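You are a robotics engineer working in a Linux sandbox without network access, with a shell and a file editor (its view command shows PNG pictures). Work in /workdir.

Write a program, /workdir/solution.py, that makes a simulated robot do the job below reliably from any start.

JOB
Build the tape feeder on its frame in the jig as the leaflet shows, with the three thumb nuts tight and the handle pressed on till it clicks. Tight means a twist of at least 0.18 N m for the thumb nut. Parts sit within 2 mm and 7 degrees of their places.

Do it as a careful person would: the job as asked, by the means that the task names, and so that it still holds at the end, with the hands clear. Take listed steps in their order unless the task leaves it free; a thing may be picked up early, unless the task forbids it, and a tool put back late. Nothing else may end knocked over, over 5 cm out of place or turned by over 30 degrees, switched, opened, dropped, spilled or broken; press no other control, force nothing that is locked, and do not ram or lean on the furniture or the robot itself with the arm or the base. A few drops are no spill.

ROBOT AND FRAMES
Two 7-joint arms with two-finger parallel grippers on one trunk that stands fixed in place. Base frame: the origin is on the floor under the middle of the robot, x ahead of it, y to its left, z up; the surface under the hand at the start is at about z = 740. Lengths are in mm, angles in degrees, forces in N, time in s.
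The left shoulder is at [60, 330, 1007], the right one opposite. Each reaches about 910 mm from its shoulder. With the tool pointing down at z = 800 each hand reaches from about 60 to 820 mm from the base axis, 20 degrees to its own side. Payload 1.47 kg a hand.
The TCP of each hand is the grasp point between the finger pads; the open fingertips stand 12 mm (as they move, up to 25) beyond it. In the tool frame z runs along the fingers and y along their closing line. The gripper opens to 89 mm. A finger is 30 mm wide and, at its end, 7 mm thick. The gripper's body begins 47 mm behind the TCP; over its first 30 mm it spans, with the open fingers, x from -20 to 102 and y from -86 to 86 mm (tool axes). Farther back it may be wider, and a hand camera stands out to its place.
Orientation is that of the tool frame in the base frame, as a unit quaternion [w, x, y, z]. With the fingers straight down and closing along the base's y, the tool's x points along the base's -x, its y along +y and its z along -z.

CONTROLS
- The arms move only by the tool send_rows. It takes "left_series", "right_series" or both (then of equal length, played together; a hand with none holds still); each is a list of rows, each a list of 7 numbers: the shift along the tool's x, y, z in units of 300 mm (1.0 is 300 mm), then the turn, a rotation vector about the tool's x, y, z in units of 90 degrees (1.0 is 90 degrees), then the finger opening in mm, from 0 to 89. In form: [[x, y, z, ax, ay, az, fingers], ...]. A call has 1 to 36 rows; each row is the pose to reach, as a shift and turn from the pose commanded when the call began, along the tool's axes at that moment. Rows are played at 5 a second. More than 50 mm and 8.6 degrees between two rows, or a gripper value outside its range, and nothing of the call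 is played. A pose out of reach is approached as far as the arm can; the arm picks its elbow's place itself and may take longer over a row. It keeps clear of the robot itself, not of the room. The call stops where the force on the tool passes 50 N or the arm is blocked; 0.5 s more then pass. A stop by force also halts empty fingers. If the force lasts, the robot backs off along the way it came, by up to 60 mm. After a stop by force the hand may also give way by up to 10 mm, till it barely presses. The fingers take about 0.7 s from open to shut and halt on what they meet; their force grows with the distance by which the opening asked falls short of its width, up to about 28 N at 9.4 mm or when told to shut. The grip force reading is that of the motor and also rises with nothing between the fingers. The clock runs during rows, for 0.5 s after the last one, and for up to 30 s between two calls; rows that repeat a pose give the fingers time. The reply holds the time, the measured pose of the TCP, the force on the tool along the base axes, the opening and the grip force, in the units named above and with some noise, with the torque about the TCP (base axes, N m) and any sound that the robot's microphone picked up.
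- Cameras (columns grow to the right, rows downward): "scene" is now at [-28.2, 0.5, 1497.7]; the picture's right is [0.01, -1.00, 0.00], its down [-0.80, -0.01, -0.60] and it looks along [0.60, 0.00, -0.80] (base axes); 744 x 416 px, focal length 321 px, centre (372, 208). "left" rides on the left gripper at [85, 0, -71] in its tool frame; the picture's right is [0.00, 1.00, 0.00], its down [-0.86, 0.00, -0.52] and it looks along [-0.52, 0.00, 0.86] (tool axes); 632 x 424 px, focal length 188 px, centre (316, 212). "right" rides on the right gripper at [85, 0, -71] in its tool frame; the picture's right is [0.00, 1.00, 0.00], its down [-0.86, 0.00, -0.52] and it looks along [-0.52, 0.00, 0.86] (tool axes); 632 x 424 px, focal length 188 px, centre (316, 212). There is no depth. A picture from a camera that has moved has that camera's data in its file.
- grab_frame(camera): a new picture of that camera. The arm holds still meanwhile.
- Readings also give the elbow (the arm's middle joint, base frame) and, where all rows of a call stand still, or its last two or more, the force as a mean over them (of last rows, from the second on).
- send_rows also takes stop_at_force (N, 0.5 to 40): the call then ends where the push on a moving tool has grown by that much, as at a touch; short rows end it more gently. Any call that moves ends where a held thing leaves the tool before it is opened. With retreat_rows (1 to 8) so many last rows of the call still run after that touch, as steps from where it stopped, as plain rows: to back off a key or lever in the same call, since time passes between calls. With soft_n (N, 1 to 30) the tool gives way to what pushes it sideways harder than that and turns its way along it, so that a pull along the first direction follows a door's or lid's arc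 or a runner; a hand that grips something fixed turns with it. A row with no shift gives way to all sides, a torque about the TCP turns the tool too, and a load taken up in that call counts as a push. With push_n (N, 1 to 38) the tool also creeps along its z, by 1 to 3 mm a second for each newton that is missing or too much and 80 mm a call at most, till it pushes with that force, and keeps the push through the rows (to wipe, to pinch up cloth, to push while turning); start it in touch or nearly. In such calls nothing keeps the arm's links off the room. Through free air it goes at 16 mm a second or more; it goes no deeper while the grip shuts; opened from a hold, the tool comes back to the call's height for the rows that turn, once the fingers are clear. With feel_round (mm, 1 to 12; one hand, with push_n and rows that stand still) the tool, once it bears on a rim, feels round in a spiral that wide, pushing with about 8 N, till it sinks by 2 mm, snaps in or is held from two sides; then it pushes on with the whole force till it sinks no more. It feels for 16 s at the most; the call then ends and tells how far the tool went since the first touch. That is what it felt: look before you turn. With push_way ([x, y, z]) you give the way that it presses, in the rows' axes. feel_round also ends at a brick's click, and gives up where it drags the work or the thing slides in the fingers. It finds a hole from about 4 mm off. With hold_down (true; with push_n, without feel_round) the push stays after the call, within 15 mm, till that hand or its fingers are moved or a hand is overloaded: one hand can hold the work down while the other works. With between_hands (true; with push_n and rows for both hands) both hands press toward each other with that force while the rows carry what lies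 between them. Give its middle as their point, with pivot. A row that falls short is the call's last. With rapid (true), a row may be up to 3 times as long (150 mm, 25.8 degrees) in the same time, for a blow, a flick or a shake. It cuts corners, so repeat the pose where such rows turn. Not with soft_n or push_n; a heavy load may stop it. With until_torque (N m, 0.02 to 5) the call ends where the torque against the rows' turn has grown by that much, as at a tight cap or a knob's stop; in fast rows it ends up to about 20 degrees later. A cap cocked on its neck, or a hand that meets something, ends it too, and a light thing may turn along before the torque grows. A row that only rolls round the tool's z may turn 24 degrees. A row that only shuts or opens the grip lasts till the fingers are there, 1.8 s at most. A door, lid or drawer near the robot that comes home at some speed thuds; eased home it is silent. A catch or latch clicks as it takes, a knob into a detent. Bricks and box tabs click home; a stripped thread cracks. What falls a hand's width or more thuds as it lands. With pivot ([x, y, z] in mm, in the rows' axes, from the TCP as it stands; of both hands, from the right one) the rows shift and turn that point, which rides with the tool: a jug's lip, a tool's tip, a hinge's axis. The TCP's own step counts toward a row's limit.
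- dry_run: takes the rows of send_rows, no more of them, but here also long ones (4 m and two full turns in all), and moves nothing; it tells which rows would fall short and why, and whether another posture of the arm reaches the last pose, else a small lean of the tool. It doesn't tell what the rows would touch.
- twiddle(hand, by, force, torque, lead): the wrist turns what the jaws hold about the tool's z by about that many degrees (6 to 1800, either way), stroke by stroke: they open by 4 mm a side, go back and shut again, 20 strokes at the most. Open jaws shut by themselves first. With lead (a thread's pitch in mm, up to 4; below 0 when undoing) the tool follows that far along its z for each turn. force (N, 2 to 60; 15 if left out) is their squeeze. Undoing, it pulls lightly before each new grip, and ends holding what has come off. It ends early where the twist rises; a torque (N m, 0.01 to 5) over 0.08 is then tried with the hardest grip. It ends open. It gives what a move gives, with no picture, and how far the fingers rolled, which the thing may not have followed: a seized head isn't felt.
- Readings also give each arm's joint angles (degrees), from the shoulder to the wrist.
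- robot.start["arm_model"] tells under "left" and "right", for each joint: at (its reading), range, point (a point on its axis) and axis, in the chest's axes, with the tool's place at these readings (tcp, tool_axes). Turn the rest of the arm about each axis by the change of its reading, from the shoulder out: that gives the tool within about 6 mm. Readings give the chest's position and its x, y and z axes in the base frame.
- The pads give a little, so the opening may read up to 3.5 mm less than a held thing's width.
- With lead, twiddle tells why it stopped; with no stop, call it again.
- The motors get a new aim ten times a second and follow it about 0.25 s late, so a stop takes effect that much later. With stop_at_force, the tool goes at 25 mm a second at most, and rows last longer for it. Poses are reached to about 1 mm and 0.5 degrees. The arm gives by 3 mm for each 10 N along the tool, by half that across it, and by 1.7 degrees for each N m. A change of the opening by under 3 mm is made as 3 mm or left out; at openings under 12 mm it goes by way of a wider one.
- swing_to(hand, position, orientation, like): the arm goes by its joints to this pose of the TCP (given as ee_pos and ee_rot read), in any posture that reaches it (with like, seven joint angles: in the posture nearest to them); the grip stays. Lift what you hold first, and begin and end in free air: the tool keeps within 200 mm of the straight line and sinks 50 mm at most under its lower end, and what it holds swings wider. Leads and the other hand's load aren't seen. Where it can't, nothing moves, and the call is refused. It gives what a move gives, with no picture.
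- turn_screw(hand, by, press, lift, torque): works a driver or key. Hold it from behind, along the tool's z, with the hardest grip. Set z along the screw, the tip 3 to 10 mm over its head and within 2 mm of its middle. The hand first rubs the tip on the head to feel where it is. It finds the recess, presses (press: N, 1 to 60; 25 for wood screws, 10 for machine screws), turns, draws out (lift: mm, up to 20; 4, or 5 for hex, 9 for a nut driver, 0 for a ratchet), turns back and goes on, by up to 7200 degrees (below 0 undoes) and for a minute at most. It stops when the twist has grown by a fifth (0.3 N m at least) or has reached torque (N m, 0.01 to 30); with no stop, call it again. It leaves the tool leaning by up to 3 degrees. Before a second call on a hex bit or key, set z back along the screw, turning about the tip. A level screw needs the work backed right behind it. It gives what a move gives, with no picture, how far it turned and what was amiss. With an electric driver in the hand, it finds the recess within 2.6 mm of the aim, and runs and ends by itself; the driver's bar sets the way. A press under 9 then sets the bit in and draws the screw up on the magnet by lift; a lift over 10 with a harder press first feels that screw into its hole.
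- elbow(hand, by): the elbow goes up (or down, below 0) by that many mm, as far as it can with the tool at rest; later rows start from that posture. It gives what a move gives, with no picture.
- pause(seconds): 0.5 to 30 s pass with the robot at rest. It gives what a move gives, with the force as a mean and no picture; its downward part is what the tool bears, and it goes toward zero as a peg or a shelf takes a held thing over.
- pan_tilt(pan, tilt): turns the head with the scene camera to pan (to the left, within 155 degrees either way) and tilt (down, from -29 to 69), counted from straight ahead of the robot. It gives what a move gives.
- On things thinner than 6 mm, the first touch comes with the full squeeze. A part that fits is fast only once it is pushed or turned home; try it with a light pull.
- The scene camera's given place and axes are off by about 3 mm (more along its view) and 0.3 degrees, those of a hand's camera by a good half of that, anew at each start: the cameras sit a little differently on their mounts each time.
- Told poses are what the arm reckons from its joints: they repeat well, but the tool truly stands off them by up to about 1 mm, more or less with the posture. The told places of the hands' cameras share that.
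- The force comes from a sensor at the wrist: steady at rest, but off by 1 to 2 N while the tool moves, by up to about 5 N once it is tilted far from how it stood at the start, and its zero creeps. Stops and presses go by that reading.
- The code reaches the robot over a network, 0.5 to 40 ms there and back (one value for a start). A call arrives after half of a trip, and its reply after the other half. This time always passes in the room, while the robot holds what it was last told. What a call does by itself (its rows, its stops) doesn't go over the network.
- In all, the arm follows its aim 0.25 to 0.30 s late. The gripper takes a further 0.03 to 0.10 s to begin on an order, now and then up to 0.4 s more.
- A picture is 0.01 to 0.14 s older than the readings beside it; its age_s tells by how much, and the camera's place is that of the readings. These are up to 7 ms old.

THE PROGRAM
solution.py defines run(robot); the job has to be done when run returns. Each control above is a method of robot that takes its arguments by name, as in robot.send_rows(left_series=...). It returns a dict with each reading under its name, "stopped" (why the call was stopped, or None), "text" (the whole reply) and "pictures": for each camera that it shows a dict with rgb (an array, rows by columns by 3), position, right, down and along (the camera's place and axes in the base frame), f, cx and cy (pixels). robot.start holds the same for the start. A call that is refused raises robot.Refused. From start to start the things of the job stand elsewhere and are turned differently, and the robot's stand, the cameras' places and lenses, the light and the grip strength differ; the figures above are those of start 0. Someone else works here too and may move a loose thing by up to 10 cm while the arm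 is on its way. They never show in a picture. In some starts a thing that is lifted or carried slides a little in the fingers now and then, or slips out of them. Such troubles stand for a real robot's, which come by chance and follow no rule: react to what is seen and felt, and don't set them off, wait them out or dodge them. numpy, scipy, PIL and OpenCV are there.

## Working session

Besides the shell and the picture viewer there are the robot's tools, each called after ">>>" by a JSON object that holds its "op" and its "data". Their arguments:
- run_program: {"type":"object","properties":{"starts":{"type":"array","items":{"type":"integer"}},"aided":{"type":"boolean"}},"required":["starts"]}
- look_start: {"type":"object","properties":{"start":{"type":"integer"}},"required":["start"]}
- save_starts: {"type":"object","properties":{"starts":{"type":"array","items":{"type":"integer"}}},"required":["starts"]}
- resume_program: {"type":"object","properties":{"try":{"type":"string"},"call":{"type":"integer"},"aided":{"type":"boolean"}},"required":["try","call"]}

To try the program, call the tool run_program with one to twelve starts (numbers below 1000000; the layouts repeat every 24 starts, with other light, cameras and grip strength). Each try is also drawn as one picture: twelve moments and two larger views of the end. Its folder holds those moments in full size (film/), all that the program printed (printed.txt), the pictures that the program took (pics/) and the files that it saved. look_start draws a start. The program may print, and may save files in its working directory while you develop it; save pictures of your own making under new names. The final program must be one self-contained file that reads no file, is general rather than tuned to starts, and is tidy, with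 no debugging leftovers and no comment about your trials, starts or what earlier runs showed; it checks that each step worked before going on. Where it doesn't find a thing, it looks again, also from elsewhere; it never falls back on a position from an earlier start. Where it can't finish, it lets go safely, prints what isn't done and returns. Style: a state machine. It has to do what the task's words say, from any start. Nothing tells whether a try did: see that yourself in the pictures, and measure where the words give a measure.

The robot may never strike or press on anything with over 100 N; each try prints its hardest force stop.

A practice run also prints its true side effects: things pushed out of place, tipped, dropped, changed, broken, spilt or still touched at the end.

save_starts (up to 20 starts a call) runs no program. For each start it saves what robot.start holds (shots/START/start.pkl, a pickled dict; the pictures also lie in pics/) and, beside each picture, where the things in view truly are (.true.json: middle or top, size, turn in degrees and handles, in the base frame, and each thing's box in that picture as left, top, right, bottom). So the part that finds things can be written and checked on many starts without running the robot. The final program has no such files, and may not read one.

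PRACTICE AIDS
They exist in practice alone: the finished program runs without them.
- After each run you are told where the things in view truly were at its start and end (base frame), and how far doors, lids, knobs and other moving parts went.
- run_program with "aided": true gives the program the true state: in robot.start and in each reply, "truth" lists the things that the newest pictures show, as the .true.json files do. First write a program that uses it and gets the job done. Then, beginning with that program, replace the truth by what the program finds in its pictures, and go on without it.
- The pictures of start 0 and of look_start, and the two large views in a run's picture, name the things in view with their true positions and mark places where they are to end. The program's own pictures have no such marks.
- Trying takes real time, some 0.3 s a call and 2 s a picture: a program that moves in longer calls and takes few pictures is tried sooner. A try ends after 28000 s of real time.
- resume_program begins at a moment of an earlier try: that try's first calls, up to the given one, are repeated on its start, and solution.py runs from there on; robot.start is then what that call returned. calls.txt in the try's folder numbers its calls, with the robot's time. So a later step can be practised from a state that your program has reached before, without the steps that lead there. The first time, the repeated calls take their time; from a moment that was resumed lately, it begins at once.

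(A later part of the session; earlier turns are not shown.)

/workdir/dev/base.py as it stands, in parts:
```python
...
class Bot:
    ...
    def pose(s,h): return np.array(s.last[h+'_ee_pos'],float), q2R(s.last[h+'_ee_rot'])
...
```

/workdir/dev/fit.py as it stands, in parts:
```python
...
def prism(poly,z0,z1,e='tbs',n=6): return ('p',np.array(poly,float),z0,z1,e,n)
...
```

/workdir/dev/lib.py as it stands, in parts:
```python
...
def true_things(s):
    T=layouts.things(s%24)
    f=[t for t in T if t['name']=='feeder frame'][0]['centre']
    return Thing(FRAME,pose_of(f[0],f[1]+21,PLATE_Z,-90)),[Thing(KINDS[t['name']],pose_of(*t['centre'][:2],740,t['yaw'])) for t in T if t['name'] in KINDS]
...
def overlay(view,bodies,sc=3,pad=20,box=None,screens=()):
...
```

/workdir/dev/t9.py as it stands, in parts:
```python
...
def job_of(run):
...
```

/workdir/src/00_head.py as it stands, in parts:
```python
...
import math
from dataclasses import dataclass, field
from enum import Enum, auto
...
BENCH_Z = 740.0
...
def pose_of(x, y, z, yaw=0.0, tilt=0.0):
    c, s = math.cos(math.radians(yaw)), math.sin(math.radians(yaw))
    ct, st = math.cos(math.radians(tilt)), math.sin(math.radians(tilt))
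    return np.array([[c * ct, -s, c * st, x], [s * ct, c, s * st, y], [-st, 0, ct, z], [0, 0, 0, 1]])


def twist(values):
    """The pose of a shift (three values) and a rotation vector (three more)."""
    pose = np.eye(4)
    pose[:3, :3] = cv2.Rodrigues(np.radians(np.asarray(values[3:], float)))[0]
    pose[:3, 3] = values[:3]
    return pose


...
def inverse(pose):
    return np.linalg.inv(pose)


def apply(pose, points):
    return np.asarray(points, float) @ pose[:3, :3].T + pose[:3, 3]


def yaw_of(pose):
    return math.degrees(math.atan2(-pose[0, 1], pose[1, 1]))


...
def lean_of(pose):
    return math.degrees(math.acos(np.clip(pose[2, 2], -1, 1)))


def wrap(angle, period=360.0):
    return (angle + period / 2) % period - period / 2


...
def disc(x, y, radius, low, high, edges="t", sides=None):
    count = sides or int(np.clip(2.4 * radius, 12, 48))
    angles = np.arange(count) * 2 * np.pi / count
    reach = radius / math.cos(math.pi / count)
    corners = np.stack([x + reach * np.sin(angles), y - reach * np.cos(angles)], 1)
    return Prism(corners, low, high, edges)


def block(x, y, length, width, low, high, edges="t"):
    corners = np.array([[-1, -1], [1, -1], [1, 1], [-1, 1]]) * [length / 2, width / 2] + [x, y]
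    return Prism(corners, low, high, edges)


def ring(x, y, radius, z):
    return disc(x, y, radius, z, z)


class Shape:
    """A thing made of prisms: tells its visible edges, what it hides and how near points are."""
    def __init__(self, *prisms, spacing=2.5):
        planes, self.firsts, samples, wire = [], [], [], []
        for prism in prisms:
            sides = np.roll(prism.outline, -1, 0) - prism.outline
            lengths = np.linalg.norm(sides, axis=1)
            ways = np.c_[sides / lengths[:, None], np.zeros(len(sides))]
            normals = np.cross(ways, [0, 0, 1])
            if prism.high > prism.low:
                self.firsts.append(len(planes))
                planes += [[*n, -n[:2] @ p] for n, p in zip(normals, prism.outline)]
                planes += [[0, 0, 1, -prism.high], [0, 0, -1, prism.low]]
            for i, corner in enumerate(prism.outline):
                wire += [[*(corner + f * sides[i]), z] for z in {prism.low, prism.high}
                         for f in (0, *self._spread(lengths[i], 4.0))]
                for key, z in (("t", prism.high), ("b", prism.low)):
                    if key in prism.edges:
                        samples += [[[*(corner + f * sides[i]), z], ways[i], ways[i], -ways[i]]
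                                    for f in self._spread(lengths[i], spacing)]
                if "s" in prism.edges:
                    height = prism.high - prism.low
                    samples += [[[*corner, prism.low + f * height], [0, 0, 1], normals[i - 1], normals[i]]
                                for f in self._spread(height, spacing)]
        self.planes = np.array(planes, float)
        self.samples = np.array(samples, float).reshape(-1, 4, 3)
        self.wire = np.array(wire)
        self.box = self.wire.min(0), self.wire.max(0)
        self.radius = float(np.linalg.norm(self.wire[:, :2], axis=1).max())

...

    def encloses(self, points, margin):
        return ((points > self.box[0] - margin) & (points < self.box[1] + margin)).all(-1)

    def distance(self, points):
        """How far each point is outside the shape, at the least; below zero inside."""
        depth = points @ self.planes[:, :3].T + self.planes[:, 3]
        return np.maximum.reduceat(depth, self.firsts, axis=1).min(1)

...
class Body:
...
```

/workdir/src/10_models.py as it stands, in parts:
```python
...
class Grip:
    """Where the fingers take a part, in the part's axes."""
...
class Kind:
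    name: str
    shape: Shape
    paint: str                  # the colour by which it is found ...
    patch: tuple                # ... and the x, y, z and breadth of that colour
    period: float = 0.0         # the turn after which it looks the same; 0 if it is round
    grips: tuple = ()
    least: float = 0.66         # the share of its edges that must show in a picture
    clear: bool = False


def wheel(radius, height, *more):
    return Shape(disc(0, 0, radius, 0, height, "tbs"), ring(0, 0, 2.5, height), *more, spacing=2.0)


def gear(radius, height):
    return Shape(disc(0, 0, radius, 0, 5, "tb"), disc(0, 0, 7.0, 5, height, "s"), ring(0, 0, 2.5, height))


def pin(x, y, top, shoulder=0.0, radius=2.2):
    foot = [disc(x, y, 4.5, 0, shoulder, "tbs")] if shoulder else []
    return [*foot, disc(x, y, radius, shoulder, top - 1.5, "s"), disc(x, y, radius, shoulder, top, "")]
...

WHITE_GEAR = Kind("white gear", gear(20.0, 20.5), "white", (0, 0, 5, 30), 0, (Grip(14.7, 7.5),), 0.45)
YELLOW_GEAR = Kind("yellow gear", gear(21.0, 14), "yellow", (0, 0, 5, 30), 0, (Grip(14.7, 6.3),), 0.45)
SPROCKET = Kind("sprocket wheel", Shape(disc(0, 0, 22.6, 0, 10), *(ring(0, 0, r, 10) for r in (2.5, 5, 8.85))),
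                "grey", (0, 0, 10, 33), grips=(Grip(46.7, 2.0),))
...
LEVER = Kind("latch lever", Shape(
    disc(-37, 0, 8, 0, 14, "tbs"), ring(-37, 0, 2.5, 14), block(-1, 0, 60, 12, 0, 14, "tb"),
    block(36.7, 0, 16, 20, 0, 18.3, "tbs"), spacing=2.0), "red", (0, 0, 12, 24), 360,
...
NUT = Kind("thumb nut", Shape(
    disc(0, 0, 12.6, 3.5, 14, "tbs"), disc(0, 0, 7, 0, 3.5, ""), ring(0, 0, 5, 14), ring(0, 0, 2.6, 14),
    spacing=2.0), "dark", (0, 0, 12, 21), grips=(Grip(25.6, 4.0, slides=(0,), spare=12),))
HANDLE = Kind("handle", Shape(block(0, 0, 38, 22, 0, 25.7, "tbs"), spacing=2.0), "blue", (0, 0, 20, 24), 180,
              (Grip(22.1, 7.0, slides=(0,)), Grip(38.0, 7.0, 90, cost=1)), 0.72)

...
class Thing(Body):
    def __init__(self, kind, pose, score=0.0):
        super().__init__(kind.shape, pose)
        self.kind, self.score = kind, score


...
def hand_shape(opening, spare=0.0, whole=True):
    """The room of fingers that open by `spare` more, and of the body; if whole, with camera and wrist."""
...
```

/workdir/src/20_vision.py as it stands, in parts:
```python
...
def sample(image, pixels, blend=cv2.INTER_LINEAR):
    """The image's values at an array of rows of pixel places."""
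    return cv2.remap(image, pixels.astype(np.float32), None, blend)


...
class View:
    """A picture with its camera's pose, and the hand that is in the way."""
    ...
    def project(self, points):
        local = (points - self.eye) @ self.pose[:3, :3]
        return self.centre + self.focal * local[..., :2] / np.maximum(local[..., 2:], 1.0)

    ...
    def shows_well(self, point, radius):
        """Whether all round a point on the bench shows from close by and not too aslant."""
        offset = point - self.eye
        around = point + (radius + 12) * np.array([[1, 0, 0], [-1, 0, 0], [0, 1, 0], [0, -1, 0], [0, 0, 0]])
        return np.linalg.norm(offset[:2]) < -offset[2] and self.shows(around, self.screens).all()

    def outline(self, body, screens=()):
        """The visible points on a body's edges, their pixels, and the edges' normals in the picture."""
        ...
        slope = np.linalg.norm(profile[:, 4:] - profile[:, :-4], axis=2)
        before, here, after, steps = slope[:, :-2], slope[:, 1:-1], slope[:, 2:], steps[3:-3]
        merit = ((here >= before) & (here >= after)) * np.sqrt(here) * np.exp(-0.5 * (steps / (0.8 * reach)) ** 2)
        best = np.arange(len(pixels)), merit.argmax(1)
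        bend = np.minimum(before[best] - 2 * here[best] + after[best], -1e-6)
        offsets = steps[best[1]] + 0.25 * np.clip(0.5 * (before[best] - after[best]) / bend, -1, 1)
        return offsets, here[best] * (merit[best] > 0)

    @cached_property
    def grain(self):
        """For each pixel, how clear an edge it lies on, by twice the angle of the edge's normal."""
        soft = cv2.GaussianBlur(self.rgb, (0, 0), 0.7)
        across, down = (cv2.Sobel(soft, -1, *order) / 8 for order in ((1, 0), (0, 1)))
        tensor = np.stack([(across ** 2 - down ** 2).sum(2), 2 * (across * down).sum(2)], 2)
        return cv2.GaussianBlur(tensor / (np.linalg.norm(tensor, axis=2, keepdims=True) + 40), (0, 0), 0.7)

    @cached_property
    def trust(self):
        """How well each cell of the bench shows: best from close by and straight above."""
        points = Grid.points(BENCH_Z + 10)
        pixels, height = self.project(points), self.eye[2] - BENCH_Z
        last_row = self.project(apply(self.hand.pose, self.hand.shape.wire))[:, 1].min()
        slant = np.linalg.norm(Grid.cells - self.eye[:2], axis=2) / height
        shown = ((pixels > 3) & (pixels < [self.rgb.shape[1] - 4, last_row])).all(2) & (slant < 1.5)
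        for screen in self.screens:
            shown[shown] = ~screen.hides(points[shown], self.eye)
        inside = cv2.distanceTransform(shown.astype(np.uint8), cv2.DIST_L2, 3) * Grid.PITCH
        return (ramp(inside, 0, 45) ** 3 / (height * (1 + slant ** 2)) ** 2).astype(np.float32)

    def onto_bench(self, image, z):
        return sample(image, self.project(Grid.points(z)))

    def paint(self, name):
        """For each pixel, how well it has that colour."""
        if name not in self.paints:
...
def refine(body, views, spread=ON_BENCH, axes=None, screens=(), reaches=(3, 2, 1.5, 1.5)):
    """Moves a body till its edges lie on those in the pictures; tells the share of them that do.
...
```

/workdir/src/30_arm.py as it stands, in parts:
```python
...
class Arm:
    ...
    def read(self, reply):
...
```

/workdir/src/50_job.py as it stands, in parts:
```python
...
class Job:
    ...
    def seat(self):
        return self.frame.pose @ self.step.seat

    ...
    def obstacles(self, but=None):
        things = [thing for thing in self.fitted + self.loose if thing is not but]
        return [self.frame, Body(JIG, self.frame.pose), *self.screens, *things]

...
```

View /workdir/v1.png

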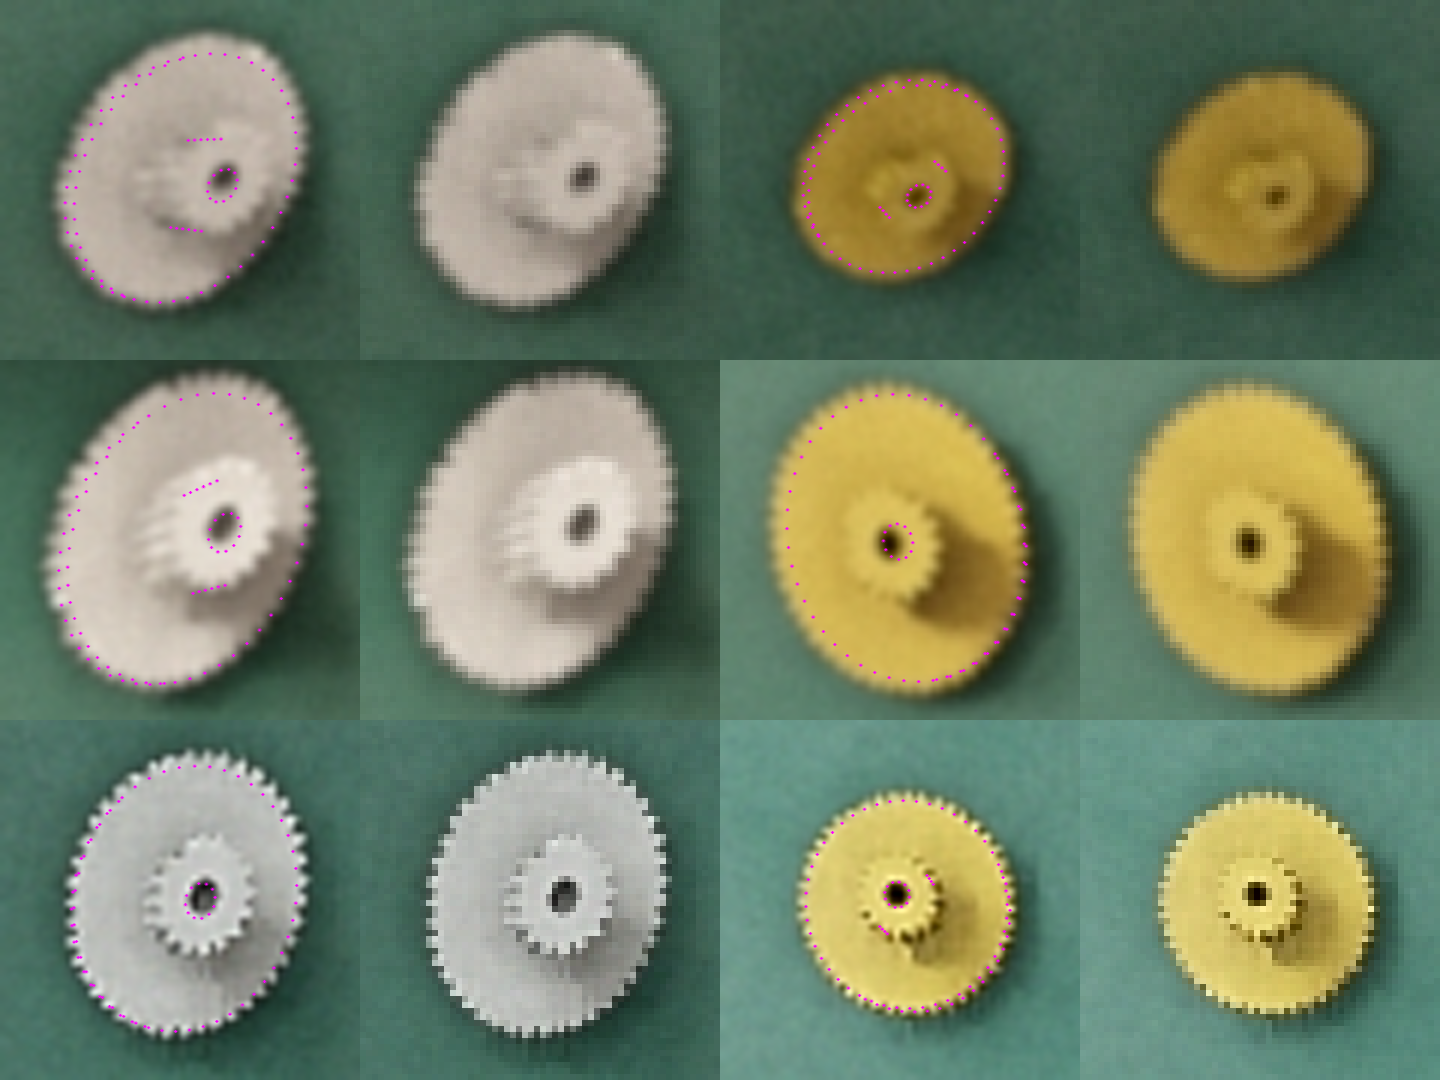

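```bash
cd /workdir && cat > dev/t11.py <<'E'
from t9 import *
runs=['017_start55','017_start62','017_start57','017_start56','017_start59','012_start24','012_start28']
data={WHITE_GEAR:[],YELLOW_GEAR:[],SPROCKET:[]}
for run in runs:
    s=int(run.split('start')[1]); j,views,L=job_of(run); _,T=true_things(s)
    ins=[View(l[4],l[5]['mount'],Body(hand_shape(round(l[3]),0,False),l[2])) for l in L if l[0]=='inspect' and l[5]['step']==0][:1]
    for t in T:
        if t.kind in data:
            for v in views+ins:
                if v.shows_well(t.pose[:3,3],25): data[t.kind].append((v,t.pose))
def ev(kind,shape):
    sc=[]
    for v,p in data[kind]:
        b=Body(shape,p.copy()); sc.append(refine(b,[v]))
    return f'{np.mean(sc):.2f}/{np.percentile(sc,10):.2f}'
print({k.name:len(v) for k,v in data.items()})
for kind,h,rs in ((WHITE_GEAR,20.5,(20,20.5,20.8,21.1,21.4,21.7)),(YELLOW_GEAR,14,(21,21.5,21.8,22.1,22.4,22.7))):
    for edges,hub,he in (('tb',7,'s'),('tb',8,'s'),('tb',8,''),('tb',8,'t'),('t',8,'')):
        print(kind.name,edges,hub,he,[ev(kind,Shape(disc(0,0,r,0,5,edges),disc(0,0,hub,5,h,he),ring(0,0,2.5,h))) for r in rs])
for e in ('t','tb'):
    print('sprocket',e,[ev(SPROCKET,Shape(disc(0,0,r,0,10,e),*(ring(0,0,q,10) for q in (2.5,5,8.85)))) for r in (22.2,22.6,23,23.4,23.8)])
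E
cd dev && python t11.py
```

```text
{'white gear': 22, 'yellow gear': 13, 'sprocket wheel': 17}
white gear tb 7 s ['0.65/0.50', '0.75/0.61', '0.82/0.71', '0.86/0.77', '0.87/0.79', '0.83/0.76']
white gear tb 8 s ['0.66/0.50', '0.77/0.62', '0.86/0.73', '0.89/0.81', '0.88/0.80', '0.85/0.77']
white gear tb 8  ['0.65/0.48', '0.76/0.58', '0.85/0.75', '0.89/0.82', '0.89/0.80', '0.85/0.76']
white gear tb 8 t ['0.67/0.51', '0.77/0.62', '0.84/0.75', '0.88/0.80', '0.88/0.82', '0.85/0.75']
white gear t 8  ['0.63/0.47', '0.76/0.55', '0.86/0.66', '0.92/0.81', '0.94/0.89', '0.93/0.87']
yellow gear tb 7 s ['0.73/0.52', '0.89/0.73', '0.94/0.89', '0.93/0.88', '0.93/0.87', '0.89/0.83']
yellow gear tb 8 s ['0.73/0.56', '0.89/0.74', '0.93/0.88', '0.93/0.88', '0.92/0.86', '0.88/0.80']
yellow gear tb 8  ['0.73/0.52', '0.89/0.75', '0.94/0.89', '0.94/0.90', '0.93/0.85', '0.88/0.81']
yellow gear tb 8 t ['0.75/0.56', '0.89/0.76', '0.93/0.88', '0.92/0.88', '0.91/0.86', '0.87/0.80']
yellow gear t 8  ['0.72/0.53', '0.89/0.68', '0.95/0.87', '0.98/0.93', '0.98/0.94', '0.95/0.91']
sprocket t ['0.80/0.67', '0.87/0.77', '0.91/0.79', '0.92/0.81', '0.91/0.80']
sprocket tb ['0.78/0.66', '0.83/0.74', '0.87/0.73', '0.90/0.76', '0.91/0.78']
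```

```bash
cd /workdir && python - <<'E'
p='src/10_models.py'; s=open(p).read()
s=s.replace('''disc(0, 0, 7.0, 5, height, "s"), ring(0, 0, 2.5, height))''','''disc(0, 0, 7.7, 5, height, "s"), *bore(height))''')
s=s.replace('''def wheel(radius, height, *more):
    return Shape(disc(0, 0, radius, 0, height, "tbs"), ring(0, 0, 2.5, height), *more, spacing=2.0)''','''def bore(height, x=0, y=0):
    return [ring(x, y, 2.5, z) for z in (0, height)]


def wheel(radius, height, *more):
    return Shape(disc(0, 0, radius, 0, height, "tbs"), *bore(height), *more, spacing=2.0)''')
s=s.replace('gear(20.0, 20.5), "white", (0, 0, 5, 30), 0, (Grip(14.7, 7.5),), 0.45)','gear(21.2, 20.5), "white", (0, 0, 5, 30), 0, (Grip(14.7, 7.5),))')
s=s.replace('gear(21.0, 14), "yellow", (0, 0, 5, 30), 0, (Grip(14.7, 6.3),), 0.45)','gear(22.0, 14), "yellow", (0, 0, 5, 30), 0, (Grip(14.7, 6.3),))')
s=s.replace('Shape(disc(0, 0, 22.6, 0, 10), *(ring(0, 0, r, 10) for r in (2.5, 5, 8.85))),','Shape(disc(0, 0, 23.2, 0, 10), *bore(10), ring(0, 0, 5, 10), ring(0, 0, 8.85, 10)),')
s=s.replace('ring(-37, 0, 2.5, 14)','*bore(14, -37)')
s=s.replace('ring(0, 0, 5, 14), ring(0, 0, 2.6, 14),','ring(0, 0, 5, 14), *bore(14),')
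s=s.replace('''Shape(block(0, 0, 38, 22, 0, 25.7, "tbs"), spacing=2.0), "blue", (0, 0, 20, 24), 180,
              (Grip''','''Shape(block(0, 0, 38, 22, 0, 25.7, "tbs"), block(0, 0, 22, 5.5, 0, 0), spacing=2.0),
              "blue", (0, 0, 20, 24), 180, (Grip''')
s=s.replace('''    def __init__(self, kind, pose, score=0.0):
        super().__init__(kind.shape, pose)
        self.kind, self.score = kind, score
''','''    """A part where it is thought to be; `fallen` if it does not stand upright on the bench or its seat."""

    def __init__(self, kind, pose, fallen=False):
        super().__init__(kind.shape.all_round if fallen else kind.shape, pose)
        self.kind, self.fallen, self.score = kind, fallen, 0.0
''')
s=s.replace('''    clear: bool = False
''','''    clear: bool = False

    @cached_property
    def painted(self):
        """Points in the coloured portion of the part."""
        x, y, z, breadth = self.patch
        if self.clear:
            return np.array([[x + a, y + b, z] for a in range(-40, 41, 5) for b in (-3, 3)])
        filling = self.shape.filling
        if self.shape.prisms[0].high < 2:
            filling = filling[(filling[:, 2] > 3)]
        return filling[np.linspace(0, len(filling) - 1, 40).astype(int)]
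''')
open(p,'w').write(s)

p='src/00_head.py'; s=open(p).read()
s=s.replace('''        planes, self.firsts, samples, wire = [], [], [], []
''','''        self.prisms, self.firsts = prisms, []
        planes, samples, wire = [], [], []
''')
s=s.replace('''    def encloses(self''','''    @cached_property
    def all_round(self):
        """The same shape with all of its edges, for seeing it from any side."""
        return Shape(*(replace(prism, edges="tbs") if prism.high > prism.low + 3.5 else prism for prism in self.prisms))

    @cached_property
    def filling(self):
        """Points that fill the shape evenly."""
        points = np.random.default_rng(0).uniform(*self.box, (8000, 3))
        return points[self.distance(points) < 0]

    @cached_property
    def aspects(self):
        """Ways to look at the shape, and for each of them some points on the edges seen and their directions."""
        sights = Rotation.random(300, 0).apply([0, 0, 1])
        seen = [np.stack(self.edges(self.filling.mean(0) + 200 * sight), 1) for sight in sights]
        return sights, np.array([edges[np.linspace(0, len(edges) - 1, 56).astype(int)] for edges in seen])

    def encloses(self''')
s=s.replace("from dataclasses import dataclass, field","from dataclasses import dataclass, replace")
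open(p,'w').write(s)
E
cat > src/25_fallen.py <<'E'


# ---------------------------------------------------------------- finding a part that has fallen

class Clues:
    """What a view shows of a part's colour, and of edges that no known body accounts for."""

    def __init__(self, view, kind, known):
        self.view, self.kind = view, kind
        unknown = np.ones(view.rgb.shape[:2], np.float32)
        for body in known:
            for pixel in view.outline(body)[1]:
                cv2.circle(unknown, np.rint(pixel).astype(int).tolist(), 3, 0, -1)
        edges = view.grain * unknown[..., None]
        self.edges = 0.6 * edges + cv2.GaussianBlur(edges, (0, 0), 3)
        self.paint = cv2.GaussianBlur(view.paint(kind.paint), (0, 0), 1.5)
        self.hint = cv2.GaussianBlur(np.linalg.norm(edges, axis=2), (0, 0), 10) * cv2.blur(self.paint, (9, 9))

    def merits(self, middles, turns):
        """How well the part fits with its middle at each of those places, turned in each of those ways."""
        view, shape = self.view, self.kind.shape.all_round
        sights, aspects = shape.aspects
        aspect = aspects[(turns.inv().apply(view.eye - middles) @ sights.T).argmax(1)]
        axes = turns.as_matrix().transpose(0, 2, 1)
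        pixels, ahead, inner = (view.project((points - shape.filling.mean(0)) @ axes + middles[:, None])
                                for points in (aspect[:, :, 0], aspect.sum(2), self.kind.painted))
        across, down = np.moveaxis(ahead - pixels, 2, 0)
        grain = sample(self.edges, pixels)
        agreement = grain[..., 0] * (down ** 2 - across ** 2) - grain[..., 1] * 2 * across * down
        return (np.maximum(agreement, 0) / (across ** 2 + down ** 2 + 0.1)).mean(1) \
            + 0.5 * sample(self.paint, inner).mean(1)


def find_fallen(kind, views, known, spot, radius):
    """The likeliest poses of a part that may lie in any way near `spot`, as things, the best first."""
    random = np.random.default_rng(0)
    clues = [Clues(view, kind, known) for view in views]
    places = random.uniform([*(spot - radius), BENCH_Z], [*(spot + radius), BENCH_Z + 62], (400, 200, 3))
    shown = np.array([view.shows(places.reshape(-1, 3), view.screens) for view in views])
    hints = np.array([sample(clue.hint, clue.view.project(places)).ravel() for clue in clues])
    odds = np.exp((shown * np.log(hints + 1e-3)).sum(0) / np.maximum(shown.sum(0), 1)) ** 3 * shown.any(0)
    chosen = random.choice(len(odds), 12000, p=odds / odds.sum())
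    shown = shown[:, chosen]
    tilts = np.where(random.random(len(chosen)) < 0.5, 35, 180) * np.sqrt(random.random(len(chosen)))
    turns = Rotation.from_euler("ZYZ", np.c_[random.uniform(0, 360, len(chosen)), tilts / (4 if kind.clear else 1),
                                             random.uniform(0, 360, len(chosen))], degrees=True)
    middles = places.reshape(-1, 3)[chosen] + turns.apply(kind.shape.all_round.filling.mean(0) - kind.painted.mean(0))

    def rate(middles, turns):
        merits = np.zeros(len(middles))
        for clue, shows in zip(clues, shown):
            if shows.any():
                merits[shows] += clue.merits(middles[shows], turns[shows])
        return merits / (shown.sum(0) + 0.5)

    merits = rate(middles, turns)
    for count, rounds, stride in ((1500, 8, 4.0), (400, 20, 2.0), (100, 40, 1.0)):
        best = np.argsort(-merits)[:count]
        middles, turns, merits, shown = middles[best], turns[best], merits[best], shown[:, best]
        for _ in range(rounds):
            steps = random.normal(0, stride, (2, count, 3)) * random.random((2, count, 1))
            moved, turned = middles + steps[0], Rotation.from_rotvec(1.5 * steps[1] / kind.shape.radius) * turns
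            trial = rate(moved, turned)
            better = trial > merits
            middles[better], merits[better] = moved[better], trial[better]
            turns = Rotation.from_quat(np.where(better[:, None], turned.as_quat(), turns.as_quat()))
    things = []
    for index in np.argsort(-merits):
        pose = twist([*middles[index], *turns[index].as_rotvec(degrees=True)])
        thing = Thing(kind, pose @ pose_of(*-kind.shape.all_round.filling.mean(0)), fallen=True)
        if len(things) < 10 and all(differ(thing, other) for other in things):
            thing.merit = merits[index]
            things.append(thing)
    for thing in things:
        seeing = [view for view in views if view.shows(thing.pose[None, :3, 3]).all()]
        thing.score = refine(thing, seeing, (5, 5, 5, 12, 12, 12), screens=[b for b in known if not getattr(getattr(b,'kind',None),'clear',False)], reaches=(3, 3, 2, 2, 1.5, 1.5))
    return sorted(things, key=lambda thing: -thing.score - thing.merit)


def differ(one, two):
    change = inverse(one.pose) @ two.pose
    return np.linalg.norm(change[:3, 3]) > 5 or lean_of(change) > 20 or \
        (one.kind.period and abs(wrap(yaw_of(change), one.kind.period)) > 20)
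E
cat > dev/t12.py <<'E'
from t9 import *
j,_,L=job_of('017_start57')
views=[View(l[4],l[5]['mount'],Body(hand_shape(round(l[3]),0,False),l[2]),j.screens) for l in L[22:29]]
views=[v for v in views if v.shows(np.array([[597,138,764.]])).all()]; print(len(views))
views=sorted(views,key=lambda v:np.linalg.norm(v.eye-[597,138,764]))[:3]
t0=time.time()
T=find_fallen(WHITE_GEAR,views,j.obstacles(),np.array([560,141.]),90)
print(time.time()-t0)
for t in T[:6]: print(apply(t.pose,[0,0,10]),round(lean_of(t.pose)),round(t.merit,2),round(t.score,2))
ims=[]
for v in views:
    c=v.project(np.array([597,138,764.])).astype(int); ims.append(overlay(v,T[:1],4,box=np.r_[np.maximum(c-45,0),np.maximum(c-45,0)+90]))
cv2.imwrite('v1.png',np.hstack(ims)[...,::-1])
E
cd dev && python t12.py
```

```text
4
1.8621532917022705
[595.78 137.48 763.75] 128 0.69 0.87
[595.71 137.4  763.6 ] 128 0.64 0.86
[597.28 137.46 765.85] 130 0.61 0.75
[596.11 139.26 765.51] 128 0.56 0.71
```

```bash
cd /workdir; cat mk.sh; wc -l src/* dev/*; cat src/00_head.py src/10_models.py
```

```text
cat src/[0-8]*.py dev/hook.py "$@" > solution.py && python -c "import ast;ast.parse(open('solution.py').read())"
   198 src/00_head.py
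   160 src/10_models.py
   252 src/20_vision.py
    83 src/25_fallen.py
   123 src/30_arm.py
    96 src/40_plan.py
   424 src/50_job.py
    36 dev/base.py
    15 dev/e1.py
    17 dev/e2.py
    33 dev/e3.py
    29 dev/e4.py
    33 dev/e5.py
    27 dev/e6.py
   106 dev/fit.py
    72 dev/frame0.pkl
    70 dev/frame1.pkl
    23 dev/g1.py
    36 dev/g2.py
    44 dev/g3.py
    16 dev/g4.py
    35 dev/g5.py
    28 dev/geo.py
    52 dev/hook.py
    22 dev/lib.py
     9 dev/skip.py
     9 dev/t1.py
    14 dev/t10.py
    21 dev/t11.py
    13 dev/t12.py
    30 dev/t2.py
    12 dev/t3.py
     4 dev/t4.py
     7 dev/t5.py
    17 dev/t6.py
     7 dev/t7.py
    12 dev/t8.py
    26 dev/t9.py
    26 dev/tr.py
    16 dev/v.py
  2253 total
"""Builds the tape feeder on its frame, in the order of the leaflet.

Lengths are in mm, angles in degrees, forces in N. A pose is a 4 x 4 matrix. A stance is a hand's
[x, y, z, yaw, tilt]: its TCP, its turn about the vertical and its lean about the closing line.
The hand's own axes have z up along the fingers, y along the closing line and the camera at -x.
"""
import itertools
import math
from dataclasses import dataclass, replace
from enum import Enum, auto
from functools import cache, cached_property

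import cv2
import numpy as np
from scipy.optimize import least_squares
from scipy.spatial.transform import Rotation

BENCH_Z = 740.0


# ---------------------------------------------------------------- geometry

def pose_of(x, y, z, yaw=0.0, tilt=0.0):
    c, s = math.cos(math.radians(yaw)), math.sin(math.radians(yaw))
    ct, st = math.cos(math.radians(tilt)), math.sin(math.radians(tilt))
    return np.array([[c * ct, -s, c * st, x], [s * ct, c, s * st, y], [-st, 0, ct, z], [0, 0, 0, 1]])


def twist(values):
    """The pose of a shift (three values) and a rotation vector (three more)."""
    pose = np.eye(4)
    pose[:3, :3] = cv2.Rodrigues(np.radians(np.asarray(values[3:], float)))[0]
    pose[:3, 3] = values[:3]
    return pose


def twist_of(pose):
    return np.r_[pose[:3, 3], Rotation.from_matrix(pose[:3, :3]).as_rotvec(degrees=True)]


def inverse(pose):
    return np.linalg.inv(pose)


def apply(pose, points):
    return np.asarray(points, float) @ pose[:3, :3].T + pose[:3, 3]


def yaw_of(pose):
    return math.degrees(math.atan2(-pose[0, 1], pose[1, 1]))


def tilt_of(pose):
    return math.degrees(math.atan2(-pose[2, 0], pose[2, 2]))


def lean_of(pose):
    return math.degrees(math.acos(np.clip(pose[2, 2], -1, 1)))


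def wrap(angle, period=360.0):
    return (angle + period / 2) % period - period / 2


def apart(a, b):
    """The level distance between two poses."""
    return float(np.linalg.norm(a[:2, 3] - b[:2, 3]))


@dataclass
class Prism:
    """An upright convex prism; without height it is a mark on a face.

    `edges` tells which of its edges show in pictures: t(op), b(ottom), s(ides).
    """
    outline: np.ndarray
    low: float
    high: float
    edges: str = "t"


def disc(x, y, radius, low, high, edges="t", sides=None):
    count = sides or int(np.clip(2.4 * radius, 12, 48))
    angles = np.arange(count) * 2 * np.pi / count
    reach = radius / math.cos(math.pi / count)
    corners = np.stack([x + reach * np.sin(angles), y - reach * np.cos(angles)], 1)
    return Prism(corners, low, high, edges)


def block(x, y, length, width, low, high, edges="t"):
    corners = np.array([[-1, -1], [1, -1], [1, 1], [-1, 1]]) * [length / 2, width / 2] + [x, y]
    return Prism(corners, low, high, edges)


def ring(x, y, radius, z):
    return disc(x, y, radius, z, z)


class Shape:
    """A thing made of prisms: tells its visible edges, what it hides and how near points are."""

    def __init__(self, *prisms, spacing=2.5):
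        self.prisms, self.firsts = prisms, []
        planes, samples, wire = [], [], []
        for prism in prisms:
            sides = np.roll(prism.outline, -1, 0) - prism.outline
            lengths = np.linalg.norm(sides, axis=1)
            ways = np.c_[sides / lengths[:, None], np.zeros(len(sides))]
            normals = np.cross(ways, [0, 0, 1])
            if prism.high > prism.low:
                self.firsts.append(len(planes))
                planes += [[*n, -n[:2] @ p] for n, p in zip(normals, prism.outline)]
                planes += [[0, 0, 1, -prism.high], [0, 0, -1, prism.low]]
            for i, corner in enumerate(prism.outline):
                wire += [[*(corner + f * sides[i]), z] for z in {prism.low, prism.high}
                         for f in (0, *self._spread(lengths[i], 4.0))]
                for key, z in (("t", prism.high), ("b", prism.low)):
                    if key in prism.edges:
                        samples += [[[*(corner + f * sides[i]), z], ways[i], ways[i], -ways[i]]
                                    for f in self._spread(lengths[i], spacing)]
                if "s" in prism.edges:
                    height = prism.high - prism.low
                    samples += [[[*corner, prism.low + f * height], [0, 0, 1], normals[i - 1], normals[i]]
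                                for f in self._spread(height, spacing)]
        self.planes = np.array(planes, float)
        self.samples = np.array(samples, float).reshape(-1, 4, 3)
        self.wire = np.array(wire)
        self.box = self.wire.min(0), self.wire.max(0)
        self.radius = float(np.linalg.norm(self.wire[:, :2], axis=1).max())

    @staticmethod
    def _spread(length, spacing):
        count = max(1, round(length / spacing))
        return (np.arange(count) + 0.5) / count

    @cached_property
    def all_round(self):
        """The same shape with all of its edges, for seeing it from any side."""
        return Shape(*(replace(prism, edges="tbs") if prism.high > prism.low + 3.5 else prism for prism in self.prisms))

    @cached_property
    def filling(self):
        """Points that fill the shape evenly."""
        points = np.random.default_rng(0).uniform(*self.box, (8000, 3))
        return points[self.distance(points) < 0]

    @cached_property
    def aspects(self):
        """Ways to look at the shape, and for each of them some points on the edges seen and their directions."""
        sights = Rotation.random(300, 0).apply([0, 0, 1])
        seen = [np.stack(self.edges(self.filling.mean(0) + 200 * sight), 1) for sight in sights]
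        return sights, np.array([edges[np.linspace(0, len(edges) - 1, 56).astype(int)] for edges in seen])

    def encloses(self, points, margin):
        return ((points > self.box[0] - margin) & (points < self.box[1] + margin)).all(-1)

    def distance(self, points):
        """How far each point is outside the shape, at the least; below zero inside."""
        depth = points @ self.planes[:, :3].T + self.planes[:, 3]
        return np.maximum.reduceat(depth, self.firsts, axis=1).min(1)

    def hides(self, points, eye):
        depth = points @ self.planes[:, :3].T + self.planes[:, 3] + 0.1
        slope = (eye - points) @ self.planes[:, :3].T
        slope[slope == 0] = 1e-9
        crossing = -depth / slope
        enter = np.maximum.reduceat(np.where(slope < 0, crossing, 0), self.firsts, axis=1)
        leave = np.minimum.reduceat(np.where(slope > 0, crossing, 1), self.firsts, axis=1)
        return (np.maximum(enter, 0) < np.minimum(leave, 1)).any(1)

    def edges(self, eye):
        """Points on the edges that show from `eye`, and the edges' directions there."""
        points, ways, before, after = self.samples.transpose(1, 0, 2)
        sight = eye - points
        outline = (sight * before).sum(1) * (sight * after).sum(1) <= 0
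        points, ways = points[outline], ways[outline]
        shown = ~self.hides(points, eye)
        return points[shown], ways[shown]


@dataclass(eq=False)
class Body:
    shape: Shape
    pose: np.ndarray

    def hides(self, points, eye):
        back = inverse(self.pose)
        return self.shape.hides(apply(back, points), apply(back, eye))

    def gap(self, other, within=25.0):
        """The room between two bodies, as far as it is under `within`."""
        gap = within
        for one, two in ((self, other), (other, self)):
            points = apply(inverse(one.pose) @ two.pose, two.shape.wire)
            near = one.shape.encloses(points, within)
            if near.any():
                gap = min(gap, float(one.shape.distance(points[near]).min()))
        return gap


# ---------------------------------------------------------------- the feeder

@dataclass(frozen=True)
class Grip:
    """Where the fingers take a part, in the part's axes."""
    width: float
    depth: float                # the height of the fingertips over the part's base
    yaw: float = 0.0            # 0: closing along the part's y
    x: float = 0.0
    slides: tuple = (0, -5, 5)  # where the middle of upright pads may lie, across the closing line
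    cost: float = 0.0
    spare: float = 6.0          # how far the fingers open to let go


@dataclass(eq=False)
class Kind:
    name: str
    shape: Shape
    paint: str                  # the colour by which it is found ...
    patch: tuple                # ... and the x, y, z and breadth of that colour
    period: float = 0.0         # the turn after which it looks the same; 0 if it is round
    grips: tuple = ()
    least: float = 0.66         # the share of its edges that must show in a picture
    clear: bool = False

    @cached_property
    def painted(self):
        """Points in the coloured portion of the part."""
        x, y, z, breadth = self.patch
        if self.clear:
            return np.array([[x + a, y + b, z] for a in range(-40, 41, 5) for b in (-3, 3)])
        filling = self.shape.filling
        if self.shape.prisms[0].high < 2:
            filling = filling[(filling[:, 2] > 3)]
        return filling[np.linspace(0, len(filling) - 1, 40).astype(int)]


def bore(height, x=0, y=0):
    return [ring(x, y, 2.5, z) for z in (0, height)]


def wheel(radius, height, *more):
    return Shape(disc(0, 0, radius, 0, height, "tbs"), *bore(height), *more, spacing=2.0)


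def gear(radius, height):
    return Shape(disc(0, 0, radius, 0, 5, "tb"), disc(0, 0, 7.7, 5, height, "s"), *bore(height))


def pin(x, y, top, shoulder=0.0, radius=2.2):
    foot = [disc(x, y, 4.5, 0, shoulder, "tbs")] if shoulder else []
    return [*foot, disc(x, y, radius, shoulder, top - 1.5, "s"), disc(x, y, radius, shoulder, top, "")]


def standoff(x, y):
    post = disc(x, y, 4.76, 0, STANDOFF_TOP, "tbs", sides=6)
    return [post, disc(x, y, 2.5, STANDOFF_TOP, STUD_TOP - 1.5, "s"), disc(x, y, 2.5, 0, STUD_TOP, "")]


PLATE_Z = BENCH_Z + 11.7        # the frame's axes: x along it, z up from the top of its plate
STANDOFF_TOP, STUD_TOP = 21.7, 33.3
STUDS = ((-141, -32), (39, 32), (143, 1))

FRAME = Kind("frame", Shape(
    block(0, 0, 310, 102, -3.7, 0), block(176, 25, 42, 32, -3.7, 0), block(176, 24.4, 21, 4.8, 0, 14, "tbs"),
    block(3, -47.6, 296, 5, 0, 21.3, "tbs"), block(-16, 48.4, 154, 5, 0, 21.3, "tbs"),
    *pin(-72.8, -14.7, 21), *pin(-102.4, -9.5, 21, 5), *pin(-123, 15, 21, 10.5),
    *pin(-38.6, 5.3, 15), *pin(-38.6, -34.7, 15), *pin(-2, -3, 12, 4.7), *pin(56, -31, 12, 4.7),
    *pin(-61, 27, 21), *pin(-9, 29, 21), *pin(97, -25, 21), *pin(87, 25, 21), *pin(116.5, 25, 21),
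    *pin(137, -17, 8, radius=1.3), *pin(137, -33, 8, radius=1.3),
    *(prism for stud in STUDS for prism in standoff(*stud)), spacing=4.0), "grey", (20.5, 0, 0, 90), 360,
    least=0.4)
JIG = Shape(block(20.5, 0, 371, 125, -11.7, 1))

WHITE_GEAR = Kind("white gear", gear(21.2, 20.5), "white", (0, 0, 5, 30), 0, (Grip(14.7, 7.5),))
YELLOW_GEAR = Kind("yellow gear", gear(22.0, 14), "yellow", (0, 0, 5, 30), 0, (Grip(14.7, 6.3),))
SPROCKET = Kind("sprocket wheel", Shape(disc(0, 0, 23.2, 0, 10), *bore(10), ring(0, 0, 5, 10), ring(0, 0, 8.85, 10)),
                "grey", (0, 0, 10, 33), grips=(Grip(46.7, 2.0),))
STEPPER = Kind("stepper drive", Shape(
    block(0, 0, 27.5, 27.5, 5, 21, "tbs"), block(0, 0, 14.2, 12, 21, 21),
    *(disc(6, y, 5.2, 0, 8) for y in (-20, 20)), *(ring(6, y, 2.5, 8) for y in (-20, 20)), spacing=2.0),
    "grey", (0, 0, 21, 22), 360, (Grip(27.5, 10.0, x=-6, slides=(-7.5,)), Grip(27.5, 9.0, 90, cost=1)))
CARD = Kind("control card", Shape(
    block(0, 0, 70, 40, 0, 1.8), block(-2, 0, 26, 14, 1.8, 12.5, "tbs"), block(-2, 0, 20.6, 7.7, 12.5, 12.5),
    block(21.9, 6.9, 11, 11, 1.8, 2.8), block(-24.6, -9, 7.9, 5.9, 1.8, 2.8), spacing=2.0),
    "white", (-2, 0, 11, 15), 360, (Grip(14.0, 3.8, x=-2, slides=(0,)), Grip(26.0, 4.5, 90, -2, cost=1.5)))
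ROLLER = Kind("guide roller", wheel(7, 20.5), "orange", (0, 0, 14, 12), grips=(Grip(14.1, 4.0),))
LEVER = Kind("latch lever", Shape(
    disc(-37, 0, 8, 0, 14, "tbs"), *bore(14, -37), block(-1, 0, 60, 12, 0, 14, "tb"),
    block(36.7, 0, 16, 20, 0, 18.3, "tbs"), spacing=2.0), "red", (0, 0, 12, 24), 360,
    (Grip(12.0, 4.0, x=-15, slides=(0,), spare=3.3), Grip(12.0, 3.0, x=10, slides=(0,), cost=1)), 0.62)
PEEL_WHEEL = Kind("peel wheel", wheel(18, 17, ring(0, 0, 5.9, 17), ring(0, 0, 12.9, 17)), "blue",
                  (0, 0, 14, 27), grips=(Grip(36.0, 3.5),))
PINCH_WHEEL = Kind("pinch wheel", wheel(11, 17), "purple", (0, 0, 14, 18), grips=(Grip(22.1, 3.5),))
COVER = Kind("side cover", Shape(
    block(0, 0, 306, 100, 0, 3), block(0, 0, 60, 14, 3, 17, "tbs"), block(0, -39, 90, 12.2, 3, 3),
    Prism(np.array([[-145, 39], [-128.7, 32], [-128.7, 46]]), 3, 3), *(ring(*stud, 6.4, 3) for stud in STUDS)),
    "yellow", (0, -39, 3, 27), 360, (Grip(14.1, 5.0, slides=(0,)), Grip(60.0, 5.0, 90, cost=1)), 0.36, True)
NUT = Kind("thumb nut", Shape(
    disc(0, 0, 12.6, 3.5, 14, "tbs"), disc(0, 0, 7, 0, 3.5, ""), ring(0, 0, 5, 14), *bore(14),
    spacing=2.0), "dark", (0, 0, 12, 21), grips=(Grip(25.6, 4.0, slides=(0,), spare=12),))
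HANDLE = Kind("handle", Shape(block(0, 0, 38, 22, 0, 25.7, "tbs"), block(0, 0, 22, 5.5, 0, 0), spacing=2.0),
              "blue", (0, 0, 20, 24), 180, (Grip(22.1, 7.0, slides=(0,)), Grip(38.0, 7.0, 90, cost=1)), 0.72)


@dataclass(eq=False)
class Step:
    """A part and its seat in the frame's axes; `entry` is how far over the seat it meets its pins."""
    kind: Kind
    seat: np.ndarray
    entry: float


LEAFLET = (
    Step(WHITE_GEAR, pose_of(-72.8, -14.7, 0), 21),
    Step(YELLOW_GEAR, pose_of(-102.4, -9.5, 5), 16),
    Step(SPROCKET, pose_of(-123, 15, 10.5), 10.5),
    Step(STEPPER, pose_of(-44.6, -14.7, 0), 15),
    Step(CARD, pose_of(27, -17, 4.7), 7.3),
    Step(ROLLER, pose_of(-61, 27, 0), 21),
    Step(ROLLER, pose_of(-9, 29, 0), 21),
    Step(LEVER, pose_of(134, -25, 0), 21),
    Step(PINCH_WHEEL, pose_of(116.5, 25, 0), 21),
    Step(PEEL_WHEEL, pose_of(87, 25, 0), 21),
    Step(COVER, pose_of(0, 0, STANDOFF_TOP), STUD_TOP - STANDOFF_TOP),
    *(Step(NUT, pose_of(*stud, STANDOFF_TOP + 3), STUD_TOP - STANDOFF_TOP - 3) for stud in STUDS),
    Step(HANDLE, pose_of(176, 24.4, 0), 14),
)


class Thing(Body):
    """A part where it is thought to be; `fallen` if it does not stand upright on the bench or its seat."""

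    def __init__(self, kind, pose, fallen=False):
        super().__init__(kind.shape.all_round if fallen else kind.shape, pose)
        self.kind, self.fallen, self.score = kind, fallen, 0.0


# ---------------------------------------------------------------- the hand

def finger_reach(opening):
    """How far the fingertips stand beyond the TCP."""
    return float(np.interp(opening, (0, 15, 25, 35, 45, 55, 70, 89),
                           (24.5, 25.2, 25.1, 24.5, 23.4, 21.8, 18.5, 12.2)))


@cache
def hand_shape(opening, spare=0.0, whole=True):
    """The room of fingers that open by `spare` more, and of the body; if whole, with camera and wrist."""
    tip, inner = -finger_reach(opening), opening / 2
    prisms = [block(-6, 0, 60, 116, 47, 140, "")]
    for side in (-1, 1):
        for length, thickness, low, high in ((30, 6.5, 0, 42), (19, 12, 10, 42), (34, 40, 38, 47 - tip)):
            thickness += spare / 2
            prisms.append(block(0, side * (inner + thickness / 2), length, thickness, tip + low, tip + high, ""))
    if whole:
        prisms += [block(-72, 0, 76, 56, 47, 110, ""), disc(0, 0, 55, 120, 300, "", sides=8)]
    return Shape(*prisms)
```

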